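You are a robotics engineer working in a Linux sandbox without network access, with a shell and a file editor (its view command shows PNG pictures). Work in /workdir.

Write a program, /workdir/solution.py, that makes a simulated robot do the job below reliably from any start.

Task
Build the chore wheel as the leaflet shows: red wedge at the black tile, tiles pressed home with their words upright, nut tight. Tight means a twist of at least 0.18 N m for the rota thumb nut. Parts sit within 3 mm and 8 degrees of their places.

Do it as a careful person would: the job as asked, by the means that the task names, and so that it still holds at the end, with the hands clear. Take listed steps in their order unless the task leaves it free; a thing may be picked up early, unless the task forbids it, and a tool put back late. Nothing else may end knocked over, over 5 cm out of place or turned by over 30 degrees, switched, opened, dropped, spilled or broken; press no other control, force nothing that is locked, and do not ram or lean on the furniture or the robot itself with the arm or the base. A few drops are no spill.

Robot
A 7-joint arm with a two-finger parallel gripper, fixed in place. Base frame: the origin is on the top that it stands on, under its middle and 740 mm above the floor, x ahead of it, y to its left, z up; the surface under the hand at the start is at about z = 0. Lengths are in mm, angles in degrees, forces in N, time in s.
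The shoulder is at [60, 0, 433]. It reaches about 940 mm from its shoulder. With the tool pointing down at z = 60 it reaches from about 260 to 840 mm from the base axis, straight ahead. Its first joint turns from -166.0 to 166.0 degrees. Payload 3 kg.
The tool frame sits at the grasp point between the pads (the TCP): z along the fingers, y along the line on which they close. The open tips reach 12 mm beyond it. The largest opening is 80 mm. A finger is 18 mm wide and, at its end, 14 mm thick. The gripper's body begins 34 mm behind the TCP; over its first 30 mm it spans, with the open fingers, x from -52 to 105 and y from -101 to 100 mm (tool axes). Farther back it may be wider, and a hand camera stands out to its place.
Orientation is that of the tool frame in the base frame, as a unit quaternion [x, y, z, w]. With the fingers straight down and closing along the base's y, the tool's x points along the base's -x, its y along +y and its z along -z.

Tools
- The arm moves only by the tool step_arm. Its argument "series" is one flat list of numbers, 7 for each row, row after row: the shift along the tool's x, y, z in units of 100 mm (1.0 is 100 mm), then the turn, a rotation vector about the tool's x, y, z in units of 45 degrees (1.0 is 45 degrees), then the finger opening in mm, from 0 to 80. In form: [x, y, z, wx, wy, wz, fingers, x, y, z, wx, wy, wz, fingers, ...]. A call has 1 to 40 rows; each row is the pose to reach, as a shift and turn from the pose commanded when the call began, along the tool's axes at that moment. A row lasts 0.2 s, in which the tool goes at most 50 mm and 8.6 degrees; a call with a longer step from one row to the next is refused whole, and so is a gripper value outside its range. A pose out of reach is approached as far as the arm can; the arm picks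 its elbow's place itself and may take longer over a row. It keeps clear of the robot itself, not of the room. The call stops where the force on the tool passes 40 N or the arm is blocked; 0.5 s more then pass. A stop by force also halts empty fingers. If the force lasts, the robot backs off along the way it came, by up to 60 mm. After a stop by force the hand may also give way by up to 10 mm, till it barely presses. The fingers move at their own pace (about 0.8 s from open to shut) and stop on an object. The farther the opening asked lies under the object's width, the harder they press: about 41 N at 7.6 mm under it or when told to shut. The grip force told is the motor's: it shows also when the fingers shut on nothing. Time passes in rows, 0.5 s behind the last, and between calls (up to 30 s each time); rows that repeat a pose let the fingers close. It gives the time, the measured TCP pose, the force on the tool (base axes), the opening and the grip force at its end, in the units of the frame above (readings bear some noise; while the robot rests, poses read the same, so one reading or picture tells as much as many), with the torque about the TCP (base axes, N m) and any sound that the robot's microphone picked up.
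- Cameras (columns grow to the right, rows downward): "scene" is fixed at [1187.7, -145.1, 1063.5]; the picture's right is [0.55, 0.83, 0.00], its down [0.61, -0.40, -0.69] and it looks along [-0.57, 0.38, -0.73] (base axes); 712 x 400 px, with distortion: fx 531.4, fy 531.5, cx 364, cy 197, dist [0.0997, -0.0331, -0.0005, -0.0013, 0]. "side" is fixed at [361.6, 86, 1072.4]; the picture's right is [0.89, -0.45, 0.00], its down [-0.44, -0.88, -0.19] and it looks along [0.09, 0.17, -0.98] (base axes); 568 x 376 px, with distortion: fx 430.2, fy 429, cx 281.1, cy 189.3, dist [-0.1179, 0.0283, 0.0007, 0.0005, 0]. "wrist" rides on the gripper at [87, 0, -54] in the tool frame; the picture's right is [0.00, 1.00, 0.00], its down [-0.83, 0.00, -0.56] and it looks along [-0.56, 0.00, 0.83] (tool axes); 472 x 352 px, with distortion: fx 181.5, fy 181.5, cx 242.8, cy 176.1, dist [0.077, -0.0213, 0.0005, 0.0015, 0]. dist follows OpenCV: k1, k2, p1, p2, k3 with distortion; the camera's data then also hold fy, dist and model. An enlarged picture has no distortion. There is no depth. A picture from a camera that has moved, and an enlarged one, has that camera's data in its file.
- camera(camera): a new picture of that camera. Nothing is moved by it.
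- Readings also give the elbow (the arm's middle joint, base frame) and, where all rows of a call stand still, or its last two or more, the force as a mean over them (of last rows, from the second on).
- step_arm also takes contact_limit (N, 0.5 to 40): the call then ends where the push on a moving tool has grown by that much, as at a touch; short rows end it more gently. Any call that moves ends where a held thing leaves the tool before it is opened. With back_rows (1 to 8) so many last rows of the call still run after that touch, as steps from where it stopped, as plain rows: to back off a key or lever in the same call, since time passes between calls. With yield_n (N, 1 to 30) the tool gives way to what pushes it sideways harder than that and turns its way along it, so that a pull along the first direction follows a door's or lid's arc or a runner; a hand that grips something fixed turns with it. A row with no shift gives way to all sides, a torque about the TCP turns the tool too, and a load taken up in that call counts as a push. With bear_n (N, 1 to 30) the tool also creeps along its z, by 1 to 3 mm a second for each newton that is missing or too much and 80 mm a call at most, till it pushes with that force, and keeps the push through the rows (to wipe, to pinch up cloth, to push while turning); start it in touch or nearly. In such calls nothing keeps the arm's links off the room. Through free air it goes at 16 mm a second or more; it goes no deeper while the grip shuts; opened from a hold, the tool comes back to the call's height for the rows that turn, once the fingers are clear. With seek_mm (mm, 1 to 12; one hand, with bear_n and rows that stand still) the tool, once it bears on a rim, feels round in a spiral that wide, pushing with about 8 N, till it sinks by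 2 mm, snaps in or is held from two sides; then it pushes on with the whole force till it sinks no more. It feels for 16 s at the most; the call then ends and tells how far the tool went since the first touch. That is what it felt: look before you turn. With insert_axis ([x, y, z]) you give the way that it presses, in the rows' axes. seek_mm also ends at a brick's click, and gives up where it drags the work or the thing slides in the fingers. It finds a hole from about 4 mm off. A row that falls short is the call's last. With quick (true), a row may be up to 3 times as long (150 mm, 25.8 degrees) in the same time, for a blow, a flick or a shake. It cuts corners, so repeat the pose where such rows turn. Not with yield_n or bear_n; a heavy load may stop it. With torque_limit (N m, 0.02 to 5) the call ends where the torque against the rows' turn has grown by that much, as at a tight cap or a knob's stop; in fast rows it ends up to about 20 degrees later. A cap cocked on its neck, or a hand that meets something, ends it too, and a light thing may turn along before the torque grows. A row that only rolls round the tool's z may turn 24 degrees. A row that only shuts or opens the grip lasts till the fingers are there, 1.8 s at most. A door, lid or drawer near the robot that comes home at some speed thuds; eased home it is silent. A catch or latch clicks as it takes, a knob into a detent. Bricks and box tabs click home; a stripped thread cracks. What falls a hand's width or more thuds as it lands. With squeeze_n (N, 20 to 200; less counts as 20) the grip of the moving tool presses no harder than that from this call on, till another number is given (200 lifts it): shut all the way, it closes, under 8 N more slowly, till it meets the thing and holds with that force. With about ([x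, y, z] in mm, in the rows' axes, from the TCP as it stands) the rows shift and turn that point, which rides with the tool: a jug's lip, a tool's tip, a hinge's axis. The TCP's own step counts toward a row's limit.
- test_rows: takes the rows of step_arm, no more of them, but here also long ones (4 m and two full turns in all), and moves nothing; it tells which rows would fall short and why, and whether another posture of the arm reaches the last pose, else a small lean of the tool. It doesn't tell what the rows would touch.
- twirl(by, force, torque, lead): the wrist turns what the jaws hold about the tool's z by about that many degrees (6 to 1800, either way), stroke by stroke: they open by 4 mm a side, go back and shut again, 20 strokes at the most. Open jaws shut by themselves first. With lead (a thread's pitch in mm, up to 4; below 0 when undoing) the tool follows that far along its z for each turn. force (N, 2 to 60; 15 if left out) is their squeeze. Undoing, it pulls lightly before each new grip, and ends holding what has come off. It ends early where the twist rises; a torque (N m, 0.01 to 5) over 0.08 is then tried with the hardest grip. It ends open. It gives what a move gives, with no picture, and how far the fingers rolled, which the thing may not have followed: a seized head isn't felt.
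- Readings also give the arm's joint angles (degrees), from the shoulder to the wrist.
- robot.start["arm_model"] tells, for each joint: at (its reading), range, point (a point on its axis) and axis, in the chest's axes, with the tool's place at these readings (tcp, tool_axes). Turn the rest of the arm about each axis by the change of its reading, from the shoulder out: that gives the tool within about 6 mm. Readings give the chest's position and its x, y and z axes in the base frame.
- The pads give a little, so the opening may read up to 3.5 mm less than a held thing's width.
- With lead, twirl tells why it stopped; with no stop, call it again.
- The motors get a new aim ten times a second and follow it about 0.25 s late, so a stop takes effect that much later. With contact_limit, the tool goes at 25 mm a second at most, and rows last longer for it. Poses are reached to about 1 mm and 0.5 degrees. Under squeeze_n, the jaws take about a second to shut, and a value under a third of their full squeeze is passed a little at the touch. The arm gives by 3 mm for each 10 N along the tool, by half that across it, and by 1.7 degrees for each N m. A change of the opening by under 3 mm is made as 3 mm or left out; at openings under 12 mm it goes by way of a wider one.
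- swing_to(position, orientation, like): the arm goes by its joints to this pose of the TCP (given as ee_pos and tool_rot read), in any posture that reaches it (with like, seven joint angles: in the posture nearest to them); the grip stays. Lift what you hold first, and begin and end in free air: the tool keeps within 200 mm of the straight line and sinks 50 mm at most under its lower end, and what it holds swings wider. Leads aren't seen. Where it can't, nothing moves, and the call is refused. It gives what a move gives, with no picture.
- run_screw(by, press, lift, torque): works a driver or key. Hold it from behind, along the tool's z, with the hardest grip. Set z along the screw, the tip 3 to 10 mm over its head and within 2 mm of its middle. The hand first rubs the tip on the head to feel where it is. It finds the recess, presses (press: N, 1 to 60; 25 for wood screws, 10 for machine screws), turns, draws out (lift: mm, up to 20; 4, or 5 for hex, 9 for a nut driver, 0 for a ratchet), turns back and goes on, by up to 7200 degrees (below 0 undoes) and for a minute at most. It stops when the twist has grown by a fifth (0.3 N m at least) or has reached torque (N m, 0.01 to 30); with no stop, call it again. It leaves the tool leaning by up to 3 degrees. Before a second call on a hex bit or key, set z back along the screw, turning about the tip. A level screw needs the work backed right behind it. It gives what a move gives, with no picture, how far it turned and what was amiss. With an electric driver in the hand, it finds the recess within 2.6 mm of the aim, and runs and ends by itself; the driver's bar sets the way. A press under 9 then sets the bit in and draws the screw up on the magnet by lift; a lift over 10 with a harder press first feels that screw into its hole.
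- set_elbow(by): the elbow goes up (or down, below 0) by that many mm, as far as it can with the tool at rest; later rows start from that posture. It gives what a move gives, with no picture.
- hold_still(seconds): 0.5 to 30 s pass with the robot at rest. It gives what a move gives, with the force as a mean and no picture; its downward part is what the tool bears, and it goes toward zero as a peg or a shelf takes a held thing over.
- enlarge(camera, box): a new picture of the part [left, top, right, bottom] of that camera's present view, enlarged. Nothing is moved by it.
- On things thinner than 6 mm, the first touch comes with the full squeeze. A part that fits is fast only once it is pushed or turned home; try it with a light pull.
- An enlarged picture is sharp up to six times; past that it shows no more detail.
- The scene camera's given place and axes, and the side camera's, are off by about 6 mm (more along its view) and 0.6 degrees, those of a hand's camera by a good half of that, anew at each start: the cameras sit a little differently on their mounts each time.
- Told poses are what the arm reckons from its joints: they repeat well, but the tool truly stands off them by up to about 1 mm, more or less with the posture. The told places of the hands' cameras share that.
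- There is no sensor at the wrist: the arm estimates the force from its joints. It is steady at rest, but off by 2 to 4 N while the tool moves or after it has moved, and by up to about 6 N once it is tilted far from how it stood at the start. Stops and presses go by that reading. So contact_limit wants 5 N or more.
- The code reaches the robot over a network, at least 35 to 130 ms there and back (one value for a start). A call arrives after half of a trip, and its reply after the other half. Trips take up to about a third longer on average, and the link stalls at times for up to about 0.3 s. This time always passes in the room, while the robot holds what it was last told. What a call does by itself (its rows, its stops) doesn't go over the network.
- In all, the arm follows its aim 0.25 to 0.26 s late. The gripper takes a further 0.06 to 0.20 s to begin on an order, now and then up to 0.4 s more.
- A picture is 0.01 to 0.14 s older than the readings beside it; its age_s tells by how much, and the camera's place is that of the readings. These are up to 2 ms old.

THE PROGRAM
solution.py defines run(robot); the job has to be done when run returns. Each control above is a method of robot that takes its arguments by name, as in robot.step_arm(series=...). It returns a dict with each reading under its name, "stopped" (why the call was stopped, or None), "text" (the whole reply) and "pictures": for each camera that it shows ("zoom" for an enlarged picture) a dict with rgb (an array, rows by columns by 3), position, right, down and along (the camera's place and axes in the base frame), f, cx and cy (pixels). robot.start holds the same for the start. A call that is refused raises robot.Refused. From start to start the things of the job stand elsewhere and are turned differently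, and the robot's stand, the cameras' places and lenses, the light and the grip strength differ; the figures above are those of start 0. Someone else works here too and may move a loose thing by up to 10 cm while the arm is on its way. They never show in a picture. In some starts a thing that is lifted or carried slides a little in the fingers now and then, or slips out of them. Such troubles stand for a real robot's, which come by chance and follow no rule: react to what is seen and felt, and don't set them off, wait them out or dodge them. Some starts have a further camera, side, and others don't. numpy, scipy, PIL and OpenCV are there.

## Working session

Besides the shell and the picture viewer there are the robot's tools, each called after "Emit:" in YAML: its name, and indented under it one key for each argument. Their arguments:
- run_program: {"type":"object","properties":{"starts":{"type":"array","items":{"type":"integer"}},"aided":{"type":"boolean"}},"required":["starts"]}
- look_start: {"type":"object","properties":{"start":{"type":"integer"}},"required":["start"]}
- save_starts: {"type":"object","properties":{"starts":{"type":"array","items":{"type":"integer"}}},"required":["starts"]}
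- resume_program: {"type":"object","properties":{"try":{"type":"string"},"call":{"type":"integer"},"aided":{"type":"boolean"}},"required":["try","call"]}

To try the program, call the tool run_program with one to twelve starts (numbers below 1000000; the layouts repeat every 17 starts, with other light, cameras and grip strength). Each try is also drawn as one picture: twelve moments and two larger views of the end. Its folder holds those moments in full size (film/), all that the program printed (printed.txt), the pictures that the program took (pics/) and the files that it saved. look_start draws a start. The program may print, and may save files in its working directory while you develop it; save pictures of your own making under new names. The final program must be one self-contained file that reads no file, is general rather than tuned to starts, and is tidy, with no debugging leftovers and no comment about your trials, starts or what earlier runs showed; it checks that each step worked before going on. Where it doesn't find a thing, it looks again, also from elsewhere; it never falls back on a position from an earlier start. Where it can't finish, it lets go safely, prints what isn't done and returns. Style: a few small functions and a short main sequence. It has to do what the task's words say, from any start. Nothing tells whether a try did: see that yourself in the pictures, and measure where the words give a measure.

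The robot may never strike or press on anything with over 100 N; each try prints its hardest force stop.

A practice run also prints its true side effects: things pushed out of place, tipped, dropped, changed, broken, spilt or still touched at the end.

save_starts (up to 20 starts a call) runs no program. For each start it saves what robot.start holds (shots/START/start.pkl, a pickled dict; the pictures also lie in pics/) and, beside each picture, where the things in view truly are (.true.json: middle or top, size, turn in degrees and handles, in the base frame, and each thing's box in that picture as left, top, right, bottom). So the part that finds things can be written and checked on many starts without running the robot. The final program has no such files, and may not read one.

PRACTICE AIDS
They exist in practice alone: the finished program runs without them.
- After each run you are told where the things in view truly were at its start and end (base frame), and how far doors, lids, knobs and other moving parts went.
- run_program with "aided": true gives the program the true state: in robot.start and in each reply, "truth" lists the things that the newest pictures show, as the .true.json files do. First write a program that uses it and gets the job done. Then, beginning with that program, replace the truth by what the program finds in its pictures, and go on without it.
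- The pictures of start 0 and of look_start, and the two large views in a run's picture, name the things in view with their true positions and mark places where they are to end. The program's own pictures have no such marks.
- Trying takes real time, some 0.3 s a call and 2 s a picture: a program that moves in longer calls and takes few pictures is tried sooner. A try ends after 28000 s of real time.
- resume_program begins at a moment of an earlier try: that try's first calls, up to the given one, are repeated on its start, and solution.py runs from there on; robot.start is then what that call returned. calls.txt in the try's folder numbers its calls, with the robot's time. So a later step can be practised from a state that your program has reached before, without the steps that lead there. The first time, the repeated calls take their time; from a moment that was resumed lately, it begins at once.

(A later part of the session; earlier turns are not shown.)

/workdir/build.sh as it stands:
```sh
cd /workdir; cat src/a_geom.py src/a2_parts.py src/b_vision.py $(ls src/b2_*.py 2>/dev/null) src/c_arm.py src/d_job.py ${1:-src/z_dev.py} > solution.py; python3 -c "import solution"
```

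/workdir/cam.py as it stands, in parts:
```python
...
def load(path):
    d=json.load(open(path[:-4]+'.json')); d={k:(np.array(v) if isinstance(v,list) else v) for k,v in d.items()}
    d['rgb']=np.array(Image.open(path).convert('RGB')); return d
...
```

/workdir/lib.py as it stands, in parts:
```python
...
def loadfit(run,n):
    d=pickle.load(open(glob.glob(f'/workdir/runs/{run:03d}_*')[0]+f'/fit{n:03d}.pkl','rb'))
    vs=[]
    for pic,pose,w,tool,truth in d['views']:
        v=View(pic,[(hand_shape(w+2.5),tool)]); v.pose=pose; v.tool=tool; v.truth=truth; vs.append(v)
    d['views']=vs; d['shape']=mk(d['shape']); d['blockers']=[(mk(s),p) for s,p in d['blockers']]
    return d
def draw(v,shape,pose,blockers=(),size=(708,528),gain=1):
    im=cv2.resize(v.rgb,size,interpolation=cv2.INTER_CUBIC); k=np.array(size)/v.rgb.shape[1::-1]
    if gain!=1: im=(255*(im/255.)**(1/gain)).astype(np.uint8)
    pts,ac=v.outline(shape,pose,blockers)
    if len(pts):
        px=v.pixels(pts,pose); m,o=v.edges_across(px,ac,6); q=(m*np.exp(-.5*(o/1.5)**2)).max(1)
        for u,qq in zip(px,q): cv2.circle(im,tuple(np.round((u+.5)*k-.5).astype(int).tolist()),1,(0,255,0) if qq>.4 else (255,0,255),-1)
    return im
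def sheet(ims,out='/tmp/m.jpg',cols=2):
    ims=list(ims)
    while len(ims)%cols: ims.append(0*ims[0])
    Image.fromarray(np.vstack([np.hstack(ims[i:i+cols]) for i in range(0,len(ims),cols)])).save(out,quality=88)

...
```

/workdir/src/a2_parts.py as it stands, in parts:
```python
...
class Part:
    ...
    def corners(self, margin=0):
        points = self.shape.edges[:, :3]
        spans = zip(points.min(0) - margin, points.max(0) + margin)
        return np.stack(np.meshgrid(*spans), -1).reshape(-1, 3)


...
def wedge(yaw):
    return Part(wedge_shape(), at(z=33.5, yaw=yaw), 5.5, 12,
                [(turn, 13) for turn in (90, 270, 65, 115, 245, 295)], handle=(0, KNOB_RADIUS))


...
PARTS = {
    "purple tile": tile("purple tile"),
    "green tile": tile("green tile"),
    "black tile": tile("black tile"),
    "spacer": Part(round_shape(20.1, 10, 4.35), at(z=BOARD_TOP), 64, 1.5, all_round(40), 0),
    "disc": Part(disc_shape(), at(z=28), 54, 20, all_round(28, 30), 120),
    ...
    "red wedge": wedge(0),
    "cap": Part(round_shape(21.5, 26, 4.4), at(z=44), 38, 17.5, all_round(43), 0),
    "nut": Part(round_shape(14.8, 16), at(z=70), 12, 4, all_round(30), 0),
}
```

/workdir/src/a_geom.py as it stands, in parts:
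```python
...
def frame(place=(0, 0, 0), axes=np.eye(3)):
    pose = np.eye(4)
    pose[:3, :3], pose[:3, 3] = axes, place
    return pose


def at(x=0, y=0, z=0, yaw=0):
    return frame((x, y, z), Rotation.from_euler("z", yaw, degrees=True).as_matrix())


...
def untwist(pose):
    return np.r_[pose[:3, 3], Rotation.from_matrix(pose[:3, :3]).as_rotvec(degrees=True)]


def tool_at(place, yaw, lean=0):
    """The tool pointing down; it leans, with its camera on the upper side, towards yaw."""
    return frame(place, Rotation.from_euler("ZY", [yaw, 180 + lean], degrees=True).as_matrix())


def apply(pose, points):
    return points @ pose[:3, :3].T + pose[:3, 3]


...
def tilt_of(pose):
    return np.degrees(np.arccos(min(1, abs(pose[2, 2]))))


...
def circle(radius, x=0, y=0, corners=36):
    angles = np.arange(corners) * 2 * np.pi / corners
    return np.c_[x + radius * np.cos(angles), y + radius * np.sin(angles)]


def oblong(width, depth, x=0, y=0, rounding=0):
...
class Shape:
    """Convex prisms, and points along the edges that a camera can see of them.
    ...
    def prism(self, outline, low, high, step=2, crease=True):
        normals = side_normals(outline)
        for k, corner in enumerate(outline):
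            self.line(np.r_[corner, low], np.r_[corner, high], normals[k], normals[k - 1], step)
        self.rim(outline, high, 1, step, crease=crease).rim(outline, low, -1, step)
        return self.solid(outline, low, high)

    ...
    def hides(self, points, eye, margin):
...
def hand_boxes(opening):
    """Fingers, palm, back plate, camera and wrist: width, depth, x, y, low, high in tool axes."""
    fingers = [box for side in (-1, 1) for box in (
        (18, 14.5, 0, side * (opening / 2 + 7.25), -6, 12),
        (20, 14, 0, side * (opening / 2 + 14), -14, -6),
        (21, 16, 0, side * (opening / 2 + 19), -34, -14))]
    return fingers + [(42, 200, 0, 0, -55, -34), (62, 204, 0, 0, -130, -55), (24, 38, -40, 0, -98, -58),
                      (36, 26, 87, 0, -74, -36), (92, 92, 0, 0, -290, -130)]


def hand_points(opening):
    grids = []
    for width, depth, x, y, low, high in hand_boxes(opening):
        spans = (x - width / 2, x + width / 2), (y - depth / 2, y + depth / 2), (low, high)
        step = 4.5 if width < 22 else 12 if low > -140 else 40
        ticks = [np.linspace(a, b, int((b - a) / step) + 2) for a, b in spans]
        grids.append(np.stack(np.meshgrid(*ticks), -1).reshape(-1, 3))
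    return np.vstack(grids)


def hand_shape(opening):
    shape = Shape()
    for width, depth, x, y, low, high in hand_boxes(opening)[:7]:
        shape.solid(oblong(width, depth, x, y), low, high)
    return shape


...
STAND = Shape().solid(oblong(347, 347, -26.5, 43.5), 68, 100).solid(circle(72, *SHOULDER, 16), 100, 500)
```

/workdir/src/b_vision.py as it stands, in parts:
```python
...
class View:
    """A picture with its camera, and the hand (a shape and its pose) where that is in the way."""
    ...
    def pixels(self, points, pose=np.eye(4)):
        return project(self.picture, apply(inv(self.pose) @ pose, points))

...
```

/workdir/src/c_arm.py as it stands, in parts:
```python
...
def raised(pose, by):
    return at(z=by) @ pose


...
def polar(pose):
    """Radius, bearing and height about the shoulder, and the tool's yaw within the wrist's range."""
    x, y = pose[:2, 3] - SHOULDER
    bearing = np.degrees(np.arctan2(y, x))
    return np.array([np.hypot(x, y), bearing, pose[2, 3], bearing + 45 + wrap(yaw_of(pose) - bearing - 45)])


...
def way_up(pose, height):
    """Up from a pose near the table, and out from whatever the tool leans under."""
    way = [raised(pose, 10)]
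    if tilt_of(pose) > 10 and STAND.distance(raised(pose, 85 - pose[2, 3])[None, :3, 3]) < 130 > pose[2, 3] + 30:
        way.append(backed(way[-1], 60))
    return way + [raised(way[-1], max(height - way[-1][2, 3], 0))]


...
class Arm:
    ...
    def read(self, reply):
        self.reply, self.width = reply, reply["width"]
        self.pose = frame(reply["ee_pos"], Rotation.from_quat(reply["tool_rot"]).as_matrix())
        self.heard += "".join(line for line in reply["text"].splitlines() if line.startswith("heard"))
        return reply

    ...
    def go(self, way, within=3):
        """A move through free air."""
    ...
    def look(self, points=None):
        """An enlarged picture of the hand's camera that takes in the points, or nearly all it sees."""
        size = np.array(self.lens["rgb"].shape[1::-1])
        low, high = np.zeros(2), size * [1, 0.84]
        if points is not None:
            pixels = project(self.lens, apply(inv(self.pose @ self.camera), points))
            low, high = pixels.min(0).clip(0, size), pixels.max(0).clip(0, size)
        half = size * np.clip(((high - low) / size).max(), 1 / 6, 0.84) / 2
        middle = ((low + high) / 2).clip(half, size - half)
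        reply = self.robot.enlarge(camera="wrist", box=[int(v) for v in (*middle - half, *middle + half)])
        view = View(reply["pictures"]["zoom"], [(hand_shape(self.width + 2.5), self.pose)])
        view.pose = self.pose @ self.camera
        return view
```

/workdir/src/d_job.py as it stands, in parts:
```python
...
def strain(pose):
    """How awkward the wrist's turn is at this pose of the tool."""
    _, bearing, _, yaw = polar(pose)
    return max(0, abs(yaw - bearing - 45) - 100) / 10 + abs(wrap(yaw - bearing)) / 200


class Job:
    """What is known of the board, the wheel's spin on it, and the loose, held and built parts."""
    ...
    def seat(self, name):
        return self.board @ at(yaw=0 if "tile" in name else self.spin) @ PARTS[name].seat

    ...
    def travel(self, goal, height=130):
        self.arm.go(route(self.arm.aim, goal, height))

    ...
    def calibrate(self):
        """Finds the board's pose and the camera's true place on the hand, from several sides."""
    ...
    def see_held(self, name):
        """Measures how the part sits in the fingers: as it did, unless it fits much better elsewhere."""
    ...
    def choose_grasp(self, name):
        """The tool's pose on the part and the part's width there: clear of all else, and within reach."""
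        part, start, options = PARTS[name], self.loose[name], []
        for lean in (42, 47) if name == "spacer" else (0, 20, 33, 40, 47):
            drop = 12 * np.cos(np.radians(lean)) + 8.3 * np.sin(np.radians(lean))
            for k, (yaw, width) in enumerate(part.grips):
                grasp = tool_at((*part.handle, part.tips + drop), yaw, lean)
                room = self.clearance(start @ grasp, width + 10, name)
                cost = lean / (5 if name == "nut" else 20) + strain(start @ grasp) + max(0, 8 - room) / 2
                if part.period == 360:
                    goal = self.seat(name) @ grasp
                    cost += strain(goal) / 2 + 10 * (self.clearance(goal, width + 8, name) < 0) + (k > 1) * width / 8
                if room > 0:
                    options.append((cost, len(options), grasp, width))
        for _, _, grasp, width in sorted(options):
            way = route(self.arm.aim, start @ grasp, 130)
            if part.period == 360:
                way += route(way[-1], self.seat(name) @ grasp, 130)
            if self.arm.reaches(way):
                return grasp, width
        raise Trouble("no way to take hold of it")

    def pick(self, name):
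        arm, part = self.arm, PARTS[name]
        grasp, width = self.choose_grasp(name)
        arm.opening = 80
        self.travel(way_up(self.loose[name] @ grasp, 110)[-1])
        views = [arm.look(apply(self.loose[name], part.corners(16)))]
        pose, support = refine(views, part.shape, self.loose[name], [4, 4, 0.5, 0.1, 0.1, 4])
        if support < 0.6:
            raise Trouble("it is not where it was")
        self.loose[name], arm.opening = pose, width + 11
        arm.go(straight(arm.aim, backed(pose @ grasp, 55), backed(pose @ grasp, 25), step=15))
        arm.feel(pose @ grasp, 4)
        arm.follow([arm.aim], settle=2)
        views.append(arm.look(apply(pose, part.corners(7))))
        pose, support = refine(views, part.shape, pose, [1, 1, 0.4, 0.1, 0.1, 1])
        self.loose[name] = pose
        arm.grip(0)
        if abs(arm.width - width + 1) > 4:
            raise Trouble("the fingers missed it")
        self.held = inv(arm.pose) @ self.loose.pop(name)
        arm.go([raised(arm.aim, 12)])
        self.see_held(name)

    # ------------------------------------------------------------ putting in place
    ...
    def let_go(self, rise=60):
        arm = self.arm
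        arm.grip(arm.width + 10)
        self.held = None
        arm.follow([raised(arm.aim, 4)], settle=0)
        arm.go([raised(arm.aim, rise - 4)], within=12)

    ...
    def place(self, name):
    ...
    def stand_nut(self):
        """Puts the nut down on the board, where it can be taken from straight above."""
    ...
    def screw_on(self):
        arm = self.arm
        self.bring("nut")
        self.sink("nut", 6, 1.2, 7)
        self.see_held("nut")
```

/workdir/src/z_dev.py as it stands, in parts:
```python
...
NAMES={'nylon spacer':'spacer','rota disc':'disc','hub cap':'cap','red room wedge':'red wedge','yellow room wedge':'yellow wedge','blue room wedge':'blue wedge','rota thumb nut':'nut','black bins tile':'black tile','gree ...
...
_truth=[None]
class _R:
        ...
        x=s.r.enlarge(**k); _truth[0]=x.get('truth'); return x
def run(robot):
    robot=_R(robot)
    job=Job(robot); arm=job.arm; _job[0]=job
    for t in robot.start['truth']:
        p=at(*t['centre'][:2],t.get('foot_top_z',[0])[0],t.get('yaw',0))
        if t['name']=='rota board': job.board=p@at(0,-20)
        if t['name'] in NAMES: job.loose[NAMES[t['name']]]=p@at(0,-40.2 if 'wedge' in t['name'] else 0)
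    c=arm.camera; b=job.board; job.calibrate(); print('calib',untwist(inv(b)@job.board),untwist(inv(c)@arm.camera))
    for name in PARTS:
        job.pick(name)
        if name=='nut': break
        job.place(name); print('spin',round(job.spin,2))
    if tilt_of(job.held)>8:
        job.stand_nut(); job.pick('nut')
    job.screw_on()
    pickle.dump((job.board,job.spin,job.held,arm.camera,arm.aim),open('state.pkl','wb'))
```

```bash
cd /workdir && python3 - <<'E'
s=open('src/z_dev.py').read()
a=s.index("def run(robot):")
s=s[:a]+'''def _pose(t):
    return at(*t['centre'][:2],t.get('foot_top_z',[0])[0],t.get('yaw',0))@at(0,-40.2 if 'wedge' in t['name'] else -20 if 'board' in t['name'] else 0)
def _find(job,name,near):
    arm=job.arm; arm.opening=80
    job.travel(tool_at((*near[:2],170),polar(frame(near))[1]+20,20)); v=arm.look()
    for t in v.truth:
        if NAMES.get(t['name'])==name: job.loose[name]=_pose(t); print('found',t)
def run(robot):
    robot=_R(robot)
    job=Job(robot); arm=job.arm; _job[0]=job
    for t in robot.start['truth']:
        if t['name']=='rota board': job.board=_pose(t)
        if t['name'] in NAMES: job.loose[NAMES[t['name']]]=_pose(t)
    c=arm.camera; b=job.board; job.calibrate(); print('calib',untwist(inv(b)@job.board),untwist(inv(c)@arm.camera))
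    for name in PARTS:
        for attempt in range(4):
            try:
                job.pick(name)
                if name=='nut':
                    if tilt_of(job.held)>8:
                        job.stand_nut(); job.pick('nut')
                    job.screw_on()
                else: job.place(name); print('spin',round(job.spin,2))
                break
            except Trouble as e:
                print('TROUBLE',name,e)
                near=(arm.pose if job.held is not None else job.loose[name])[:3,3]
                job.let_go(30); _find(job,name,near)
    pickle.dump((job.board,job.spin,job.held,arm.camera,arm.aim),open('state.pkl','wb'))
'''
open('src/z_dev.py','w').write(s)
E
cat > show.sh <<'E'
# show.sh run from-pattern [lines]
grep -v -E 'let_go|grip<|feel<pick|^    pick' runs/$1*/printed.txt | sed 's/<place//; s/<bring//; s/stopped in row//; s/; the commanded pose is now the measured one//' | sed -n "/$2/,\$p" | cut -c1-${4:-170} | head -${3:-100}
E
sh build.sh
```

```text
(no output)
```

Emit:
run_program:
  starts: [0]
  aided: true

```text
start 0: the program ran to its end; ended at 404 s after 294 calls; force stops 0; side effects: none; picture: runs/014_start0/film.png
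truly, at the start (base frame, mm): rota board middle [387.0, 317.0, 41.0], turned -4.0 degrees; nylon spacer middle [173.0, 238.0, 9.0], turned 180.0 degrees; rota disc middle [105.0, 365.0, 23.0], turned 0.0 degrees; hub cap middle [37.0, 238.0, 17.0], turned 180.0 degrees; red room wedge middle [629.0, 241.0, 17.0], turned -4.0 degrees; yellow room wedge middle [640.0, 403.0, 17.0], turned -4.0 degrees; blue room wedge middle [635.0, 322.0, 17.0], turned -4.0 degrees; rota thumb nut middle [105.0, 238.0, 12.0], turned 180.0 degrees; black bins tile middle [739.0, 228.0, 13.0], turned 86.0 degrees; green floors tile middle [750.0, 400.0, 13.0], turned 86.0 degrees; purple bath tile middle [745.0, 314.0, 13.0], turned 86.0 degrees
truly, at the end (base frame, mm): rota board middle [386.0, 315.0, 41.0], turned -4.0 degrees; nylon spacer middle [385.0, 295.0, 23.0], turned 86.0 degrees; rota disc middle [385.0, 295.0, 47.0], turned -6.0 degrees; hub cap middle [385.0, 296.0, 58.0], turned 116.0 degrees; red room wedge middle [388.0, 334.0, 46.0], turned -6.0 degrees; yellow room wedge middle [417.0, 272.0, 46.0], turned -126.0 degrees; blue room wedge middle [348.0, 278.0, 46.0], turned 114.0 degrees; rota thumb nut middle [105.0, 238.0, 12.0], turned 180.0 degrees; black bins tile middle [392.0, 392.0, 27.0], turned -4.0 degrees; green floors tile middle [473.0, 218.0, 27.0], turned -4.0 degrees; purple bath tile middle [285.0, 233.0, 27.0], turned -4.0 degrees; grey disc tray middle [105.0, 320.0, 6.0], turned 0.0 degrees; green t-shirt middle [21.0, 588.0, 46.0], its own corners (two of the hem, then the upper outer ends) [[64.0, 687.0, 2.0], [46.0, 655.0, 2.0], [-18.0, 686.0, 31.0], [-4.0, 685.0, 4.0]], the middle of its top edge [0.0, 530.0, 79.0], 12% lying open
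ard<bring<place [-0.4   0.06 -0.03  0.02  0.06  0.03] 0.76
  [113] see_board<bring<place [ 0.09 -0.52  0.11 -0.05 -0.02  0.14] 0.86
  [114] see_held<bring<place [-0.05  0.01 -0.01 -0.05 -0.23 -0.08] 0.87
  [115] see_held<bring<place [-0.06 -0.    0.43 -0.19 -2.29 -0.23] 0.87
  [116] see_board<bring<place [ 0.43 -0.06 -0.15  0.04  0.19 -0.09] 0.79
  [117] see_board<bring<place [-0.1  -0.54  0.56 -0.02 -0.11 -0.09] 0.87
    go<bring [ -0.41  -0.53  41.32  -0.24   0.14 120.16] F [1.3, -2.2, -0.7] w 42.2 
    feel<sink [ -0.4   -0.42  32.12  -0.24   0.14 120.16] F [1.2, -3.4, 0.8] w 42.2 
  [118] see_held<insert<place [ 0.02  0.04 -0.04  0.04  0.    0.1 ] 0.93
  [119] see_held<insert<place [ 0.04  0.08 -0.06  0.01  0.08  0.48] 0.92
    feel<sink [  0.38   0.44   5.66  -0.25   0.11 120.07] F [0.8, -3.1, 5.5] w 42.2 
    feel<sink [  0.89   0.56   1.37  -0.3    0.16 120.22] F [1.0, -3.9, 2.0] w 42.2 stopped in row 5: touch
    feel<sink [  0.9    0.53   1.37  -0.34   0.2  120.12] F [1.4, -3.4, 1.6] w 42.2 stopped in row 3: touch
    grip<let_go [  0.07  -0.25   1.36  -0.34   0.2  120.12] F [0.7, -2.8, 0.6] w 52.1 
    let_go<place  F [0.8, -1.8, 0.6] w 52.1 
    grip<check  F [0.5, -3.3, 0.7] w 79.9 
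  [120] see_board<check<place [ 0.01 -0.34  0.26 -0.06  0.01  0.05] 0.77
  [121] see_board<check<place [-0.15 -0.58  0.21  0.03 -0.05  0.01] 0.66
  [122] check<place [-0.59  1.04  2.28  1.35  1.66 -0.14] 0.91
spin -1.23
TROUBLE nut no way to take hold of it
    grip<let_go  F [0.4, -3.1, 0.7] w 79.9 
    let_go  F [0.4, -3.4, 0.6] w 79.9 
found {'name': 'rota thumb nut', 'centre': [105.0, 238.0, 12.0], 'size': [30.0, 30.0, 16.0], 'yaw': 180.0, 'tilt': 0, 'foot_top_z': [4.0, 20.0]}
TROUBLE nut no way to take hold of it
    grip<let_go  F [0.0, -1.8, 0.5] w 79.9 
    let_go  F [0.9, -1.9, 0.8] w 79.9 
found {'name': 'rota thumb nut', 'centre': [105.0, 238.0, 12.0], 'size': [30.0, 30.0, 16.0], 'yaw': 180.0, 'tilt': 0, 'foot_top_z': [4.0, 20.0]}
TROUBLE nut no way to take hold of it
    grip<let_go  F [1.3, -3.7, 0.4] w 79.9 
    let_go  F [1.2, -2.5, 0.4] w 79.9 
found {'name': 'rota thumb nut', 'centre': [105.0, 238.0, 12.0], 'size': [30.0, 30.0, 16.0], 'yaw': 180.0, 'tilt': 0, 'foot_top_z': [4.0, 20.0]}
TROUBLE nut no way to take hold of it
    grip<let_go  F [-0.2, -2.0, 1.5] w 79.9 
    let_go  F [-0.4, -1.7, 0.8] w 79.9 
found {'name': 'rota thumb nut', 'centre': [105.0, 238.0, 12.0], 'size': [30.0, 30.0, 16.0], 'yaw': 180.0, 'tilt': 0, 'foot_top_z': [4.0, 20.0]}
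```

```bash
cd /workdir; sh show.sh 014 'blue wedge grasp' 100 150 | grep -v -E 'see_held<pick|\] pick'; grep -c insert\<place runs/014*/printed.txt;  grep -E 'first touch|\] check' runs/014*/printed.txt | cut -c1-200
```

```text
blue wedge grasp yaw 90 lean 0 13 [656.46  28.91  28.    86.  ] t 221.0
  [65] see_board [ 0.05 -0.37 -0.29  0.05  0.02 -0.14] 0.71
  [66] see_board [0.05 0.51 0.04 0.02 0.02 0.06] 0.77
  [67] see_held [-0.43  0.08  0.27  0.2   0.23  0.08] 0.78
  [68] see_held [-0.59  0.09  0.41  0.22  0.23  0.11] 0.78
  [69] see_board [-0.15  0.13  0.19  0.17  0.04 -0.04] 0.69
  [70] see_board [ 0.16  0.65  0.01  0.02 -0.06 -0.06] 0.75
    go [ 1.24 -0.33  8.17 -0.36 -0.17  0.02] F [-0.4, -0.7, -0.3] w 12.5 
    go [ 0.03 -0.69  8.18  0.19  0.18  0.01] F [-0.1, -0.9, -0.2] w 12.5 
    go [-0.06 -0.65  8.18  0.19  0.18  0.01] F [0.0, -0.8, -0.2] w 12.5 
    feel<sink [ 0.59 -0.19  4.78  0.19  0.18  0.01] F [0.1, -0.7, 1.4] w 12.5  6: touch
    feel<sink [ 0.46 -0.01  4.58  0.19  0.18  0.01] F [0.2, -1.5, 1.4] w 12.5  3: touch
  [71] see_held<insert [-0.24  0.08  0.21  0.01  0.19  0.27] 0.83
  [72] see_held<insert [-0.31  0.13  0.25  0.07  0.22  0.36] 0.83
    insert [ 0.38  2.31 -0.83 -0.53 -0.07 -0.95] F [1.2, -1.7, 2.0] w 12.5 the tool went since the first touch: [-1.9, -0.8, -0.5] |  2: it sank and b
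  [73] see_held<insert [ 0.05 -0.57 -0.11 -0.47  0.45  0.32] 0.86
  [74] see_held<insert [ 0.14  0.25 -0.25  0.31  0.72  1.55] 0.87
    feel<sink [ 0.75  2.17 -0.72 -0.97  0.5  -1.27] F [0.3, -1.7, 2.3] w 12.5  3: touch
  [75] see_board<check [-1.11 -0.49 -0.06 -0.14  0.12  0.03] 0.69
  [76] see_board<check [ 0.36  0.33 -0.06  0.03 -0.1  -1.44] 0.73
  [77] check [ 0.21  0.75 -0.71  0.39  0.48  0.  ] 0.79
spin -1.44
yellow wedge grasp yaw 90 lean 0 13 [703.33  34.49  28.    86.  ] t 263.8
  [82] see_board [ 0.36 -0.1  -0.2  -0.03 -0.04 -0.02] 0.78
  [83] see_board [ 0.14  0.3   0.16 -0.01 -0.06 -0.23] 0.77
  [84] see_held [-0.54  0.04  0.44  0.03  0.04 -0.18] 0.81
  [85] see_held [-0.82  0.04  0.75  0.06 -0.05 -0.17] 0.81
  [86] see_board [ 0.1   0.37  0.14 -0.11  0.01 -0.01] 0.84
  [87] see_board [-0.03  0.29  0.23 -0.03 -0.04  0.12] 0.76
    go [-0.33 -0.21  8.86  0.02  0.12  0.13] F [-0.6, -2.4, 0.8] w 12.5 
    feel<sink [-0.37  0.16 -0.04  0.02  0.12  0.13] F [-0.1, -1.5, 1.8] w 12.5 
  [88] see_held<insert [-0.07 -0.07  0.14  0.05  0.26 -0.14] 0.9
  [89] see_held<insert [-0.09 -0.3   0.13 -0.17  0.4  -0.48] 0.9
    feel<sink [-0.43  0.31 -0.59 -0.35  0.04  0.27] F [-1.3, -2.0, 7.0] w 12.5 
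  [90] see_board<check [-0.2  -0.16  0.23  0.02  0.02 -0.05] 0.78
  [91] see_board<check [-0.54  0.46  0.05  0.    0.01 -0.01] 0.73
  [92] check [-0.69 -1.3   0.98  1.12  0.41  1.12] 0.81
spin -1.56
red wedge grasp yaw 90 lean 0 13 [615.82  22.57  28.    86.  ] t 300.6
  [97] see_board [ 0.03  0.31 -0.17 -0.08 -0.13  0.05] 0.71
  [98] see_board [-0.58  0.27  0.15  0.09 -0.01 -0.1 ] 0.74
  [99] see_held [-0.37  0.05  0.2  -0.02  0.17  0.14] 0.76
  [100] see_held [-0.52  0.06  0.32 -0.02  0.22  0.14] 0.76
  [101] see_board [-0.15 -0.01  0.02 -0.06 -0.09 -0.  ] 0.81
  [102] see_board [-0.55  0.18  0.14  0.11  0.04  0.12] 0.73
    go [-0.64  0.58  8.67  0.02 -0.1  -0.06] F [-0.3, -1.1, 1.6] w 12.5 
    go [-0.63  0.48  8.57  0.02 -0.1  -0.06] F [-0.3, -1.1, 1.7] w 12.5 
    go [ 0.08  0.1   8.46  0.32  0.24 -0.06] F [0.2, -1.8, 1.5] w 12.5 
    feel<sink [-0.22  0.63  0.17  0.4   0.32 -0.06] F [-1.1, 0.9, 2.5] w 12.5 
  [103] see_held<insert [-0.27  0.01  0.01  0.1   0.25  0.15] 0.88
  [104] see_held<insert [-0.31  0.03  0.04  0.14  0.26  0.2 ] 0.88
    feel<sink [ 0.08  1.09 -0.65 -0.18  0.2  -0.21] F [-0.8, -2.7, 6.8] w 12.5 
  [105] see_board<check [ 0.1   0.36 -0.02  0.08 -0.05  0.03] 0.76
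  [106] see_board<check [-0.23 -0.91  0.17  0.09  0.    0.24] 0.74
  [107] check [-0.12 -0.48  0.69  1.03 -0.58 -0.29] 0.81
spin -1.3
cap grasp yaw -90 lean 47 43 [239.11  95.52  35.75  90.  ] t 338.4
  [112] see_board [-0.4   0.06 -0.03  0.02  0.06  0.03] 0.76
  [113] see_board [ 0.09 -0.52  0.11 -0.05 -0.02  0.14] 0.86
  [114] see_held [-0.05  0.01 -0.01 -0.05 -0.23 -0.08] 0.87
  [115] see_held [-0.06 -0.    0.43 -0.19 -2.29 -0.23] 0.87
  [116] see_board [ 0.43 -0.06 -0.15  0.04  0.19 -0.09] 0.79
  [117] see_board [-0.1  -0.54  0.56 -0.02 -0.11 -0.09] 0.87
    go [ -0.41  -0.53  41.32  -0.24   0.14 120.16] F [1.3, -2.2, -0.7] w 42.2 
    feel<sink [ -0.4   -0.42  32.12  -0.24   0.14 120.16] F [1.2, -3.4, 0.8] w 42.2 
  [118] see_held<insert [ 0.02  0.04 -0.04  0.04  0.    0.1 ] 0.93
  [119] see_held<insert [ 0.04  0.08 -0.06  0.01  0.08  0.48] 0.92
    feel<sink [  0.38   0.44   5.66  -0.25   0.11 120.07] F [0.8, -3.1, 5.5] w 42.2 
    feel<sink [  0.89   0.56   1.37  -0.3    0.16 120.22] F [1.0, -3.9, 2.0] w 42.2  5: touch
    feel<sink [  0.9    0.53   1.37  -0.34   0.2  120.12] F [1.4, -3.4, 1.6] w 42.2  3: touch
  [120] see_board<check [ 0.01 -0.34  0.26 -0.06  0.01  0.05] 0.77
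  [121] see_board<check [-0.15 -0.58  0.21  0.03 -0.05  0.01] 0.66
  [122] check [-0.59  1.04  2.28  1.35  1.66 -0.14] 0.91
spin -1.23
TROUBLE nut no way to take hold of it
found {'name': 'rota thumb nut', 'centre': [105.0, 238.0, 12.0], 'size': [30.0, 30.0, 16.0], 'yaw': 180.0, 'tilt': 0, 'foot_top_z': [4.0, 20.0]}
TROUBLE nut no way to take hold of it
found {'name': 'rota thumb nut', 'centre': [105.0, 238.0, 12.0], 'size': [30.0, 30.0, 16.0], 'yaw': 180.0, 'tilt': 0, 'foot_top_z': [4.0, 20.0]}
TROUBLE nut no way to take hold of it
found {'name': 'rota thumb nut', 'centre': [105.0, 238.0, 12.0], 'size': [30.0, 30.0, 16.0], 'yaw': 180.0, 'tilt': 0, 'foot_top_z': [4.0, 20.0]}
TROUBLE nut no way to take hold of it
found {'name': 'rota thumb nut', 'centre': [105.0, 238.0, 12.0], 'size': [30.0, 30.0, 16.0], 'yaw': 180.0, 'tilt': 0, 'foot_top_z': [4.0, 20.0]}
21
  [12] check<place [-0.12 -0.02  0.49  1.22  0.52  0.53] 0.96
  [24] check<place [-0.01  0.03  0.74  1.72 -0.15 -0.17] 0.89
  [36] check<place [-0.17  0.49  0.02  1.8   0.03 -0.07] 0.9
  [48] check<place [ 0.78  0.04 -0.24 -0.46 -1.17 -0.05] 0.97
  [60] check<place [ 0.11  0.46 -0.2   0.19 -0.02 -0.06] 0.73
    insert<place [ 0.38  2.31 -0.83 -0.53 -0.07 -0.95] F [1.2, -1.7, 2.0] w 12.5 the tool went since the first touch: [-1.9, -0.8, -0.5] | stopped in row 2: it sank and bears again, or is held from tw
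  [77] check<place [ 0.21  0.75 -0.71  0.39  0.48  0.  ] 0.79
  [92] check<place [-0.69 -1.3   0.98  1.12  0.41  1.12] 0.81
  [107] check<place [-0.12 -0.48  0.69  1.03 -0.58 -0.29] 0.81
  [122] check<place [-0.59  1.04  2.28  1.35  1.66 -0.14] 0.91
```

```bash
cd /workdir && ls runs/014*/film; cat > t26.py <<'E'
from lib import *
import json
ims=[]
for s in (0,3,7,12):
    st=pickle.load(open(f'shots/{s}/start.pkl','rb')); v=View(st['pictures']['scene'])
    tool=frame(st['ee_pos'],Rotation.from_quat(st['tool_rot']).as_matrix())
    c=v.pixels(apply(tool,np.array([[30,0,-50.]])))[0].astype(int); x0,y0=max(c[0]-70,0),max(c[1]-55,0)
    im=cv2.resize(v.rgb[y0:y0+110,x0:x0+140],(700,550),interpolation=cv2.INTER_CUBIC)
    for w,d,x,y,lo,hi in hand_boxes(80)[7:10]:
        sh=Shape().prism(oblong(w,d,x,y),lo,hi,3)
        for u in v.pixels(sh.edges[:,:3],tool): cv2.circle(im,tuple(((u-[x0,y0]+.5)*5).astype(int).tolist()),1,(255,0,0),-1)
    ims.append(im)
sheet(ims)
E
python3 t26.py
```

```text
00_0s.png
01_22s.png
02_48s.png
03_71s.png
04_98s.png
05_119s.png
06_152s.png
07_180s.png
08_230s.png
09_271s.png
10_345s.png
11_404s.png
```

View /tmp/m.jpg

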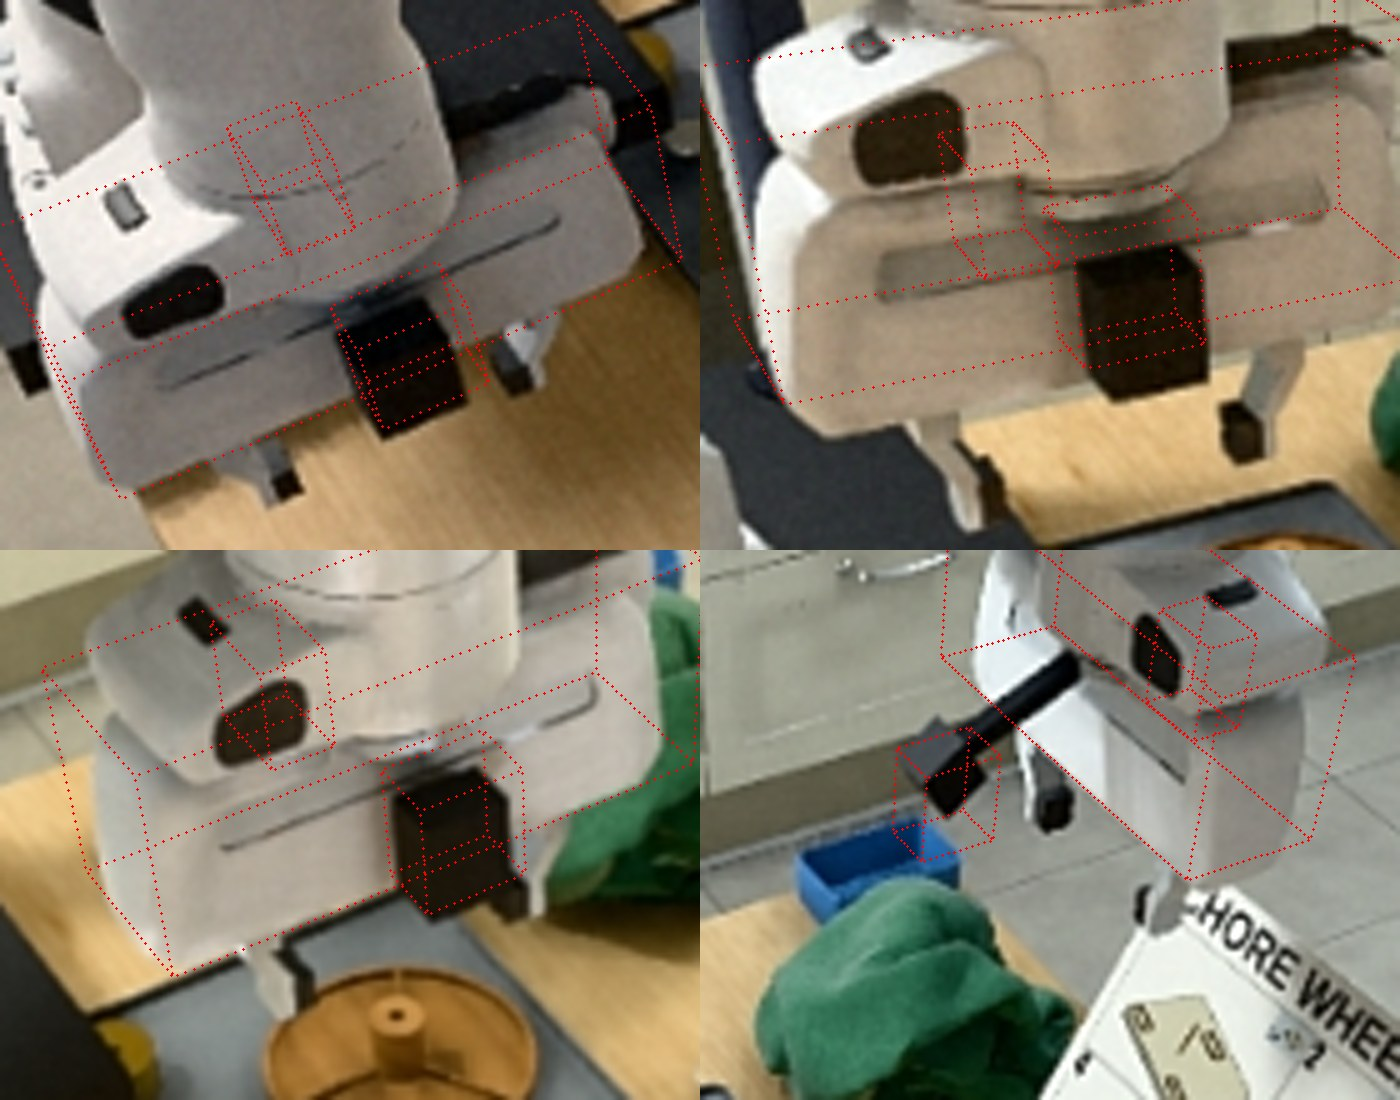

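```bash
cd /workdir && python3 - <<'E'
s=open('src/a_geom.py').read()
s=s.replace("(36, 26, 87, 0, -74, -36), (92, 92, 0, 0, -290, -130)]","(16, 30, 82, 0, -84, -57), (24, 30, 101, 0, -78, -46), (92, 92, 0, 0, -290, -130)]")
s=s.replace("step = 4.5 if width < 22 else","step = 4.5 if depth < 20 else")
open('src/a_geom.py','w').write(s)
s=open('src/a2_parts.py').read()
s=s.replace("at(z=33.5, yaw=yaw), 5.5","at(z=33, yaw=yaw), 6")
s=s.replace("at(z=44), 38, 17.5","at(z=45), 21, 16.5").replace("at(z=70), 12, 4","at(z=71), 11, 4")
open('src/a2_parts.py','w').write(s)
import pickle,numpy as np
st=pickle.load(open('runs/014_start0/state.pkl','rb'))
d=open('src/z_dev.py').read(); d=d[:d.index("def run(robot):")]
d+=f'''def run(robot):
    robot=_R(robot)
    robot.start=dict(robot.start)
    print([k for k in robot.start])
    r=robot.hold_still(seconds=0.5); r['pictures']=robot.camera(camera='wrist')['pictures']; robot.start=r
    job=Job(robot); arm=job.arm; _job[0]=job
    job.board=np.array({st[0].tolist()}); job.spin={float(st[1])}; arm.camera=np.array({st[3].tolist()})
    job.built=list(PARTS)[:9]; job.loose['nut']=at(105,238,4)
    job.pick('nut')
    if tilt_of(job.held)>8:
        job.stand_nut(); job.pick('nut')
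    job.screw_on()
    for k in range(4):
        r=arm.read(robot.twirl(by=720,force=15,torque=0.3,lead=1.25)); arm.aim=arm.pose
        print(r['ee_pos'],r['wrist_torque'],r['clock'])
        arm.look(apply(job.seat('nut'),PARTS['nut'].corners(25))); print([t for t in _truth[0] if 'nut' in t['name']])
'''
open('src/z_nut.py','w').write(d.replace("[:260]","[:600]"))
E
sh build.sh src/z_nut.py; tail -2 runs/014*/calls.txt
```

```text
293 403.5 s step_arm
294 403.6 s enlarge
```

Emit:
resume_program:
  try: "014_start0"
  call: 294
  aided: true

```text
start 0: the program crashed; ended at 417 s after 13 calls; force stops 0; side effects: rota nut is still touched; picture: runs/015_start0/film.png
truly, at the start (base frame, mm): rota board middle [387.0, 317.0, 41.0], turned -4.0 degrees; nylon spacer middle [173.0, 238.0, 9.0], turned 180.0 degrees; rota disc middle [105.0, 365.0, 23.0], turned 0.0 degrees; hub cap middle [37.0, 238.0, 17.0], turned 180.0 degrees; red room wedge middle [629.0, 241.0, 17.0], turned -4.0 degrees; yellow room wedge middle [640.0, 403.0, 17.0], turned -4.0 degrees; blue room wedge middle [635.0, 322.0, 17.0], turned -4.0 degrees; rota thumb nut middle [105.0, 238.0, 12.0], turned 180.0 degrees; black bins tile middle [739.0, 228.0, 13.0], turned 86.0 degrees; green floors tile middle [750.0, 400.0, 13.0], turned 86.0 degrees; purple bath tile middle [745.0, 314.0, 13.0], turned 86.0 degrees
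truly, at the end (base frame, mm): rota board middle [386.0, 315.0, 41.0], turned -4.0 degrees; nylon spacer middle [385.0, 295.0, 23.0], turned 86.0 degrees; rota disc middle [385.0, 295.0, 47.0], turned -6.0 degrees; hub cap middle [385.0, 296.0, 58.0], turned 116.0 degrees; red room wedge middle [388.0, 334.0, 46.0], turned -6.0 degrees; yellow room wedge middle [417.0, 272.0, 46.0], turned -126.0 degrees; blue room wedge middle [348.0, 278.0, 46.0], turned 114.0 degrees; rota thumb nut middle [106.0, 237.0, 24.0], turned 180.0 degrees; black bins tile middle [392.0, 392.0, 27.0], turned -4.0 degrees; green floors tile middle [473.0, 218.0, 27.0], turned -4.0 degrees; purple bath tile middle [285.0, 233.0, 27.0], turned -4.0 degrees; grey disc tray middle [105.0, 320.0, 6.0], turned 0.0 degrees; green t-shirt middle [21.0, 588.0, 46.0], its own corners (two of the hem, then the upper outer ends) [[64.0, 687.0, 2.0], [46.0, 655.0, 2.0], [-18.0, 686.0, 31.0], [-4.0, 685.0, 4.0]], the middle of its top edge [0.0, 530.0, 79.0], 12% lying open
['stopped', 'text', 'clock', 'ee_pos', 'tool_rot', 'force', 'wrist_torque', 'width', 'grasp_force', 'joint angles', 'elbow', 'chest position', 'chest axes', '1.24 times; it has an f, cx and cy of its own', 'truth', 'pictures', 'arm_model']
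nut grasp yaw 90 lean 33 30 [242.22  79.29  22.58  90.  ] t 404.7
  [1] pick [ 0.24  0.31 -0.08  0.   -0.    0.  ] 0.71
    feel<pick  F [1.0, -2.1, 1.4] w 40.9 
    pick  F [0.9, -2.0, 1.3] w 40.9 
  [2] pick [ 0.11  0.14 -0.46 -0.01  0.    0.01] 0.33
    grip<pick  F [1.2, -2.1, 1.4] w 29.4 
  [3] see_held<pick [-0.03 -0.21 -0.06 -0.06 -0.07 -0.08] 0.11
  [4] see_held<pick [ 0.03 -0.27 -0.08 -0.12 -0.08 -0.83] 0.12
  [5] see_held<pick [ 0.2  -0.03  0.24 -0.04  0.02 -0.05] 0.09
  [6] see_held<pick [-2.96  1.81 -1.98 -1.04  0.27 -6.51] 0.1
Traceback (most recent call last):
  File "solution.py", line 862, in run
    job.pick('nut')
    ~~~~~~~~^^^^^^^
  File "solution.py", line 689, in pick
    self.see_held(name)
    ~~~~~~~~~~~~~^^^^^^
  File "solution.py", line 614, in see_held
    raise Trouble("it was not made out in the fingers")
<run_path>.Trouble: it was not made out in the fingers
```

```bash
cd /workdir && cat > v.py <<'E'
# v.py run n[:view] ...   draws recorded fits
from lib import *
import sys
run=int(sys.argv[1]); ims=[]
for a in sys.argv[2:]:
    n,*k=a.split(':'); d=loadfit(run,int(n))
    for v in ([d['views'][int(k[0])]] if k else d['views']):
        im=draw(v,d['shape'],d['result'][0],d['blockers'],gain=1.4); cv2.putText(im,a,(5,20),0,.7,(255,255,0),2); ims.append(im)
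sheet(ims)
E
python3 v.py 15 2 3 5
```

```text
(no output)
```

View /tmp/m.jpg

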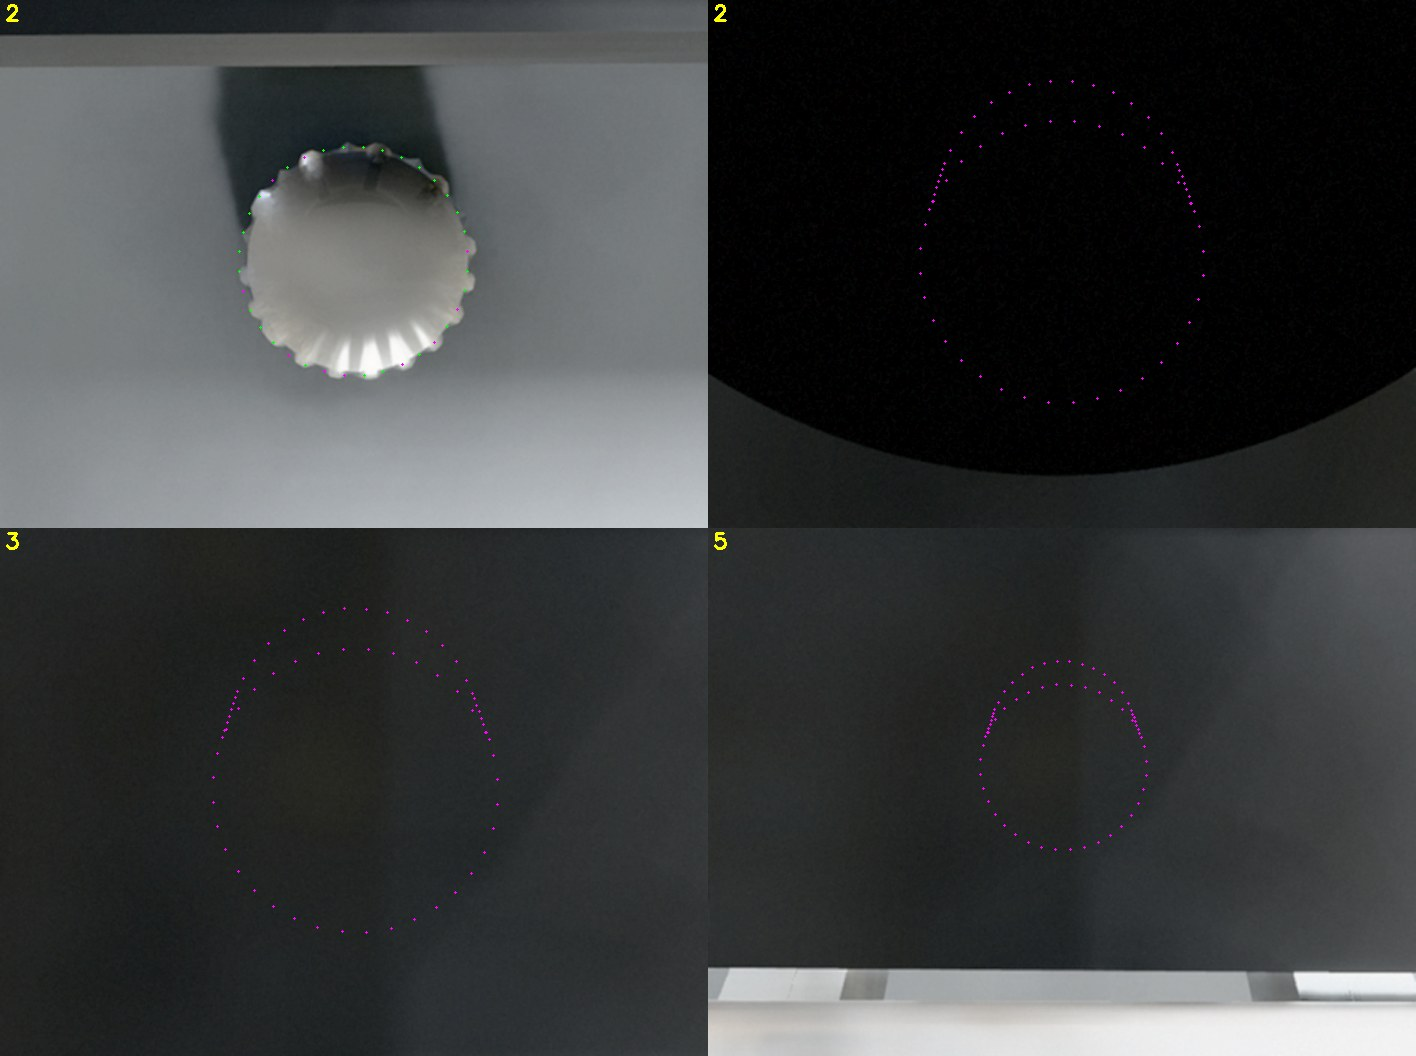

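```bash
cd /workdir && python3 - <<'E'
s=open('src/c_arm.py').read()
s=s.replace("[(hand_shape(self.width + 2.5), self.pose)])","[(hand_shape(self.width + 2.5), self.pose), (STAND, np.eye(4))])")
open('src/c_arm.py','w').write(s)
s=open('lib.py').read()
s=s.replace("[(hand_shape(w+2.5),tool)])","[(hand_shape(w+2.5),tool),(STAND,np.eye(4))] if tool is not None else [])")
open('lib.py','w').write(s)
s=open('src/d_job.py').read()
s=s.replace('''                cost = lean / (5 if name == "nut" else 20) + strain(start @ grasp) + max(0, 8 - room) / 2
''','''                eyes = [(pose @ self.arm.camera)[:3, 3] for pose in (start @ grasp, way_up(start @ grasp, 110)[-1])]
                hidden = [STAND.hides(apply(start, part.corners()), eye, 0).mean() for eye in eyes]
                cost = lean / 20 + strain(start @ grasp) + max(0, 8 - room) / 2 + hidden[0] + 8 * hidden[1]
                cost += 6 * (name == "nut" and lean > 0)
''')
s=s.replace('''        arm.go([raised(arm.aim, 12)])
        self.see_held(name)
''','')
open('src/d_job.py','w').write(s)
E
sh build.sh src/z_nut.py
```

```text
(no output)
```

Emit:
resume_program:
  try: "014_start0"
  call: 294
  aided: true

```text
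start 0: the program crashed; ended at 438 s after 20 calls; force stops 0; side effects: none; picture: runs/016_start0/film.png
truly, at the start (base frame, mm): rota board middle [387.0, 317.0, 41.0], turned -4.0 degrees; nylon spacer middle [173.0, 238.0, 9.0], turned 180.0 degrees; rota disc middle [105.0, 365.0, 23.0], turned 0.0 degrees; hub cap middle [37.0, 238.0, 17.0], turned 180.0 degrees; red room wedge middle [629.0, 241.0, 17.0], turned -4.0 degrees; yellow room wedge middle [640.0, 403.0, 17.0], turned -4.0 degrees; blue room wedge middle [635.0, 322.0, 17.0], turned -4.0 degrees; rota thumb nut middle [105.0, 238.0, 12.0], turned 180.0 degrees; black bins tile middle [739.0, 228.0, 13.0], turned 86.0 degrees; green floors tile middle [750.0, 400.0, 13.0], turned 86.0 degrees; purple bath tile middle [745.0, 314.0, 13.0], turned 86.0 degrees
truly, at the end (base frame, mm): rota board middle [386.0, 315.0, 41.0], turned -4.0 degrees; rota disc middle [385.0, 295.0, 47.0], turned -6.0 degrees; hub cap middle [385.0, 296.0, 58.0], turned 116.0 degrees; red room wedge middle [388.0, 334.0, 46.0], turned -6.0 degrees; yellow room wedge middle [417.0, 272.0, 46.0], turned -126.0 degrees; blue room wedge middle [348.0, 278.0, 46.0], turned 114.0 degrees; rota thumb nut middle [488.0, 342.0, 26.0], turned 102.0 degrees; black bins tile middle [392.0, 392.0, 27.0], turned -4.0 degrees; green floors tile middle [473.0, 218.0, 27.0], turned -4.0 degrees; purple bath tile middle [285.0, 233.0, 27.0], turned -4.0 degrees; grey piece tray middle [675.0, 319.0, 6.0], turned -4.0 degrees; blue network plug middle [718.0, 496.0, 7.0], turned -157.0 degrees; chore wheel leaflet middle [364.0, 619.0, 133.0], turned 1.0 degrees; blue network plug middle [758.0, 496.0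, 7.0], turned 29.0 degrees; yellow network plug middle [782.0, 496.0, 7.0], turned -96.0 degrees; red network plug middle [846.0, 381.0, 7.0], turned -32.0 degrees
['stopped', 'text', 'clock', 'ee_pos', 'tool_rot', 'force', 'wrist_torque', 'width', 'grasp_force', 'joint angles', 'elbow', 'chest position', 'chest axes', '1.24 times; it has an f, cx and cy of its own', 'truth', 'pictures', 'arm_model']
nut grasp yaw 75 lean 47 30 [242.22  79.29  22.25  75.  ] t 404.7
  [1] pick [ 0.24  0.81 -0.02 -0.01  0.04 -1.34] 0.78
    feel<pick  F [1.8, -2.8, 0.3] w 40.9 
    pick  F [1.8, -2.9, 0.1] w 40.9 
  [2] pick [-0.29  0.27 -1.03 -0.03  0.03  0.25] 0.72
    grip<pick  F [1.7, -2.8, 0.4] w 28.7 
    feel<stand_nut [ 99.13  57.32 -53.66  -0.09  -0.02 -73.66] F [-0.6, -1.5, 1.6] w 28.7 stopped in row 10: touch
    feel<stand_nut [ 99.14  57.23 -53.66  -0.09  -0.02 -73.66] F [-0.7, -1.3, 1.5] w 28.7 stopped in row 2: touch
    grip<let_go [ 99.14  57.23 -53.76  -0.09  -0.02 -73.66] F [-0.3, -1.0, 1.0] w 38.6 
    let_go<stand_nut  F [-0.6, -1.1, 1.9] w 38.6 
nut grasp yaw 45 lean 0 30 [548.49  38.7   33.72  40.82] t 431.6
  [3] pick [ 0.01  0.52 -1.   -0.03  0.   -0.47] 0.6
Traceback (most recent call last):
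  File "solution.py", line 865, in run
    job.stand_nut(); job.pick('nut')
                     ~~~~~~~~^^^^^^^
  File "solution.py", line 679, in pick
    raise Trouble("it is not where it was")
<run_path>.Trouble: it is not where it was
```

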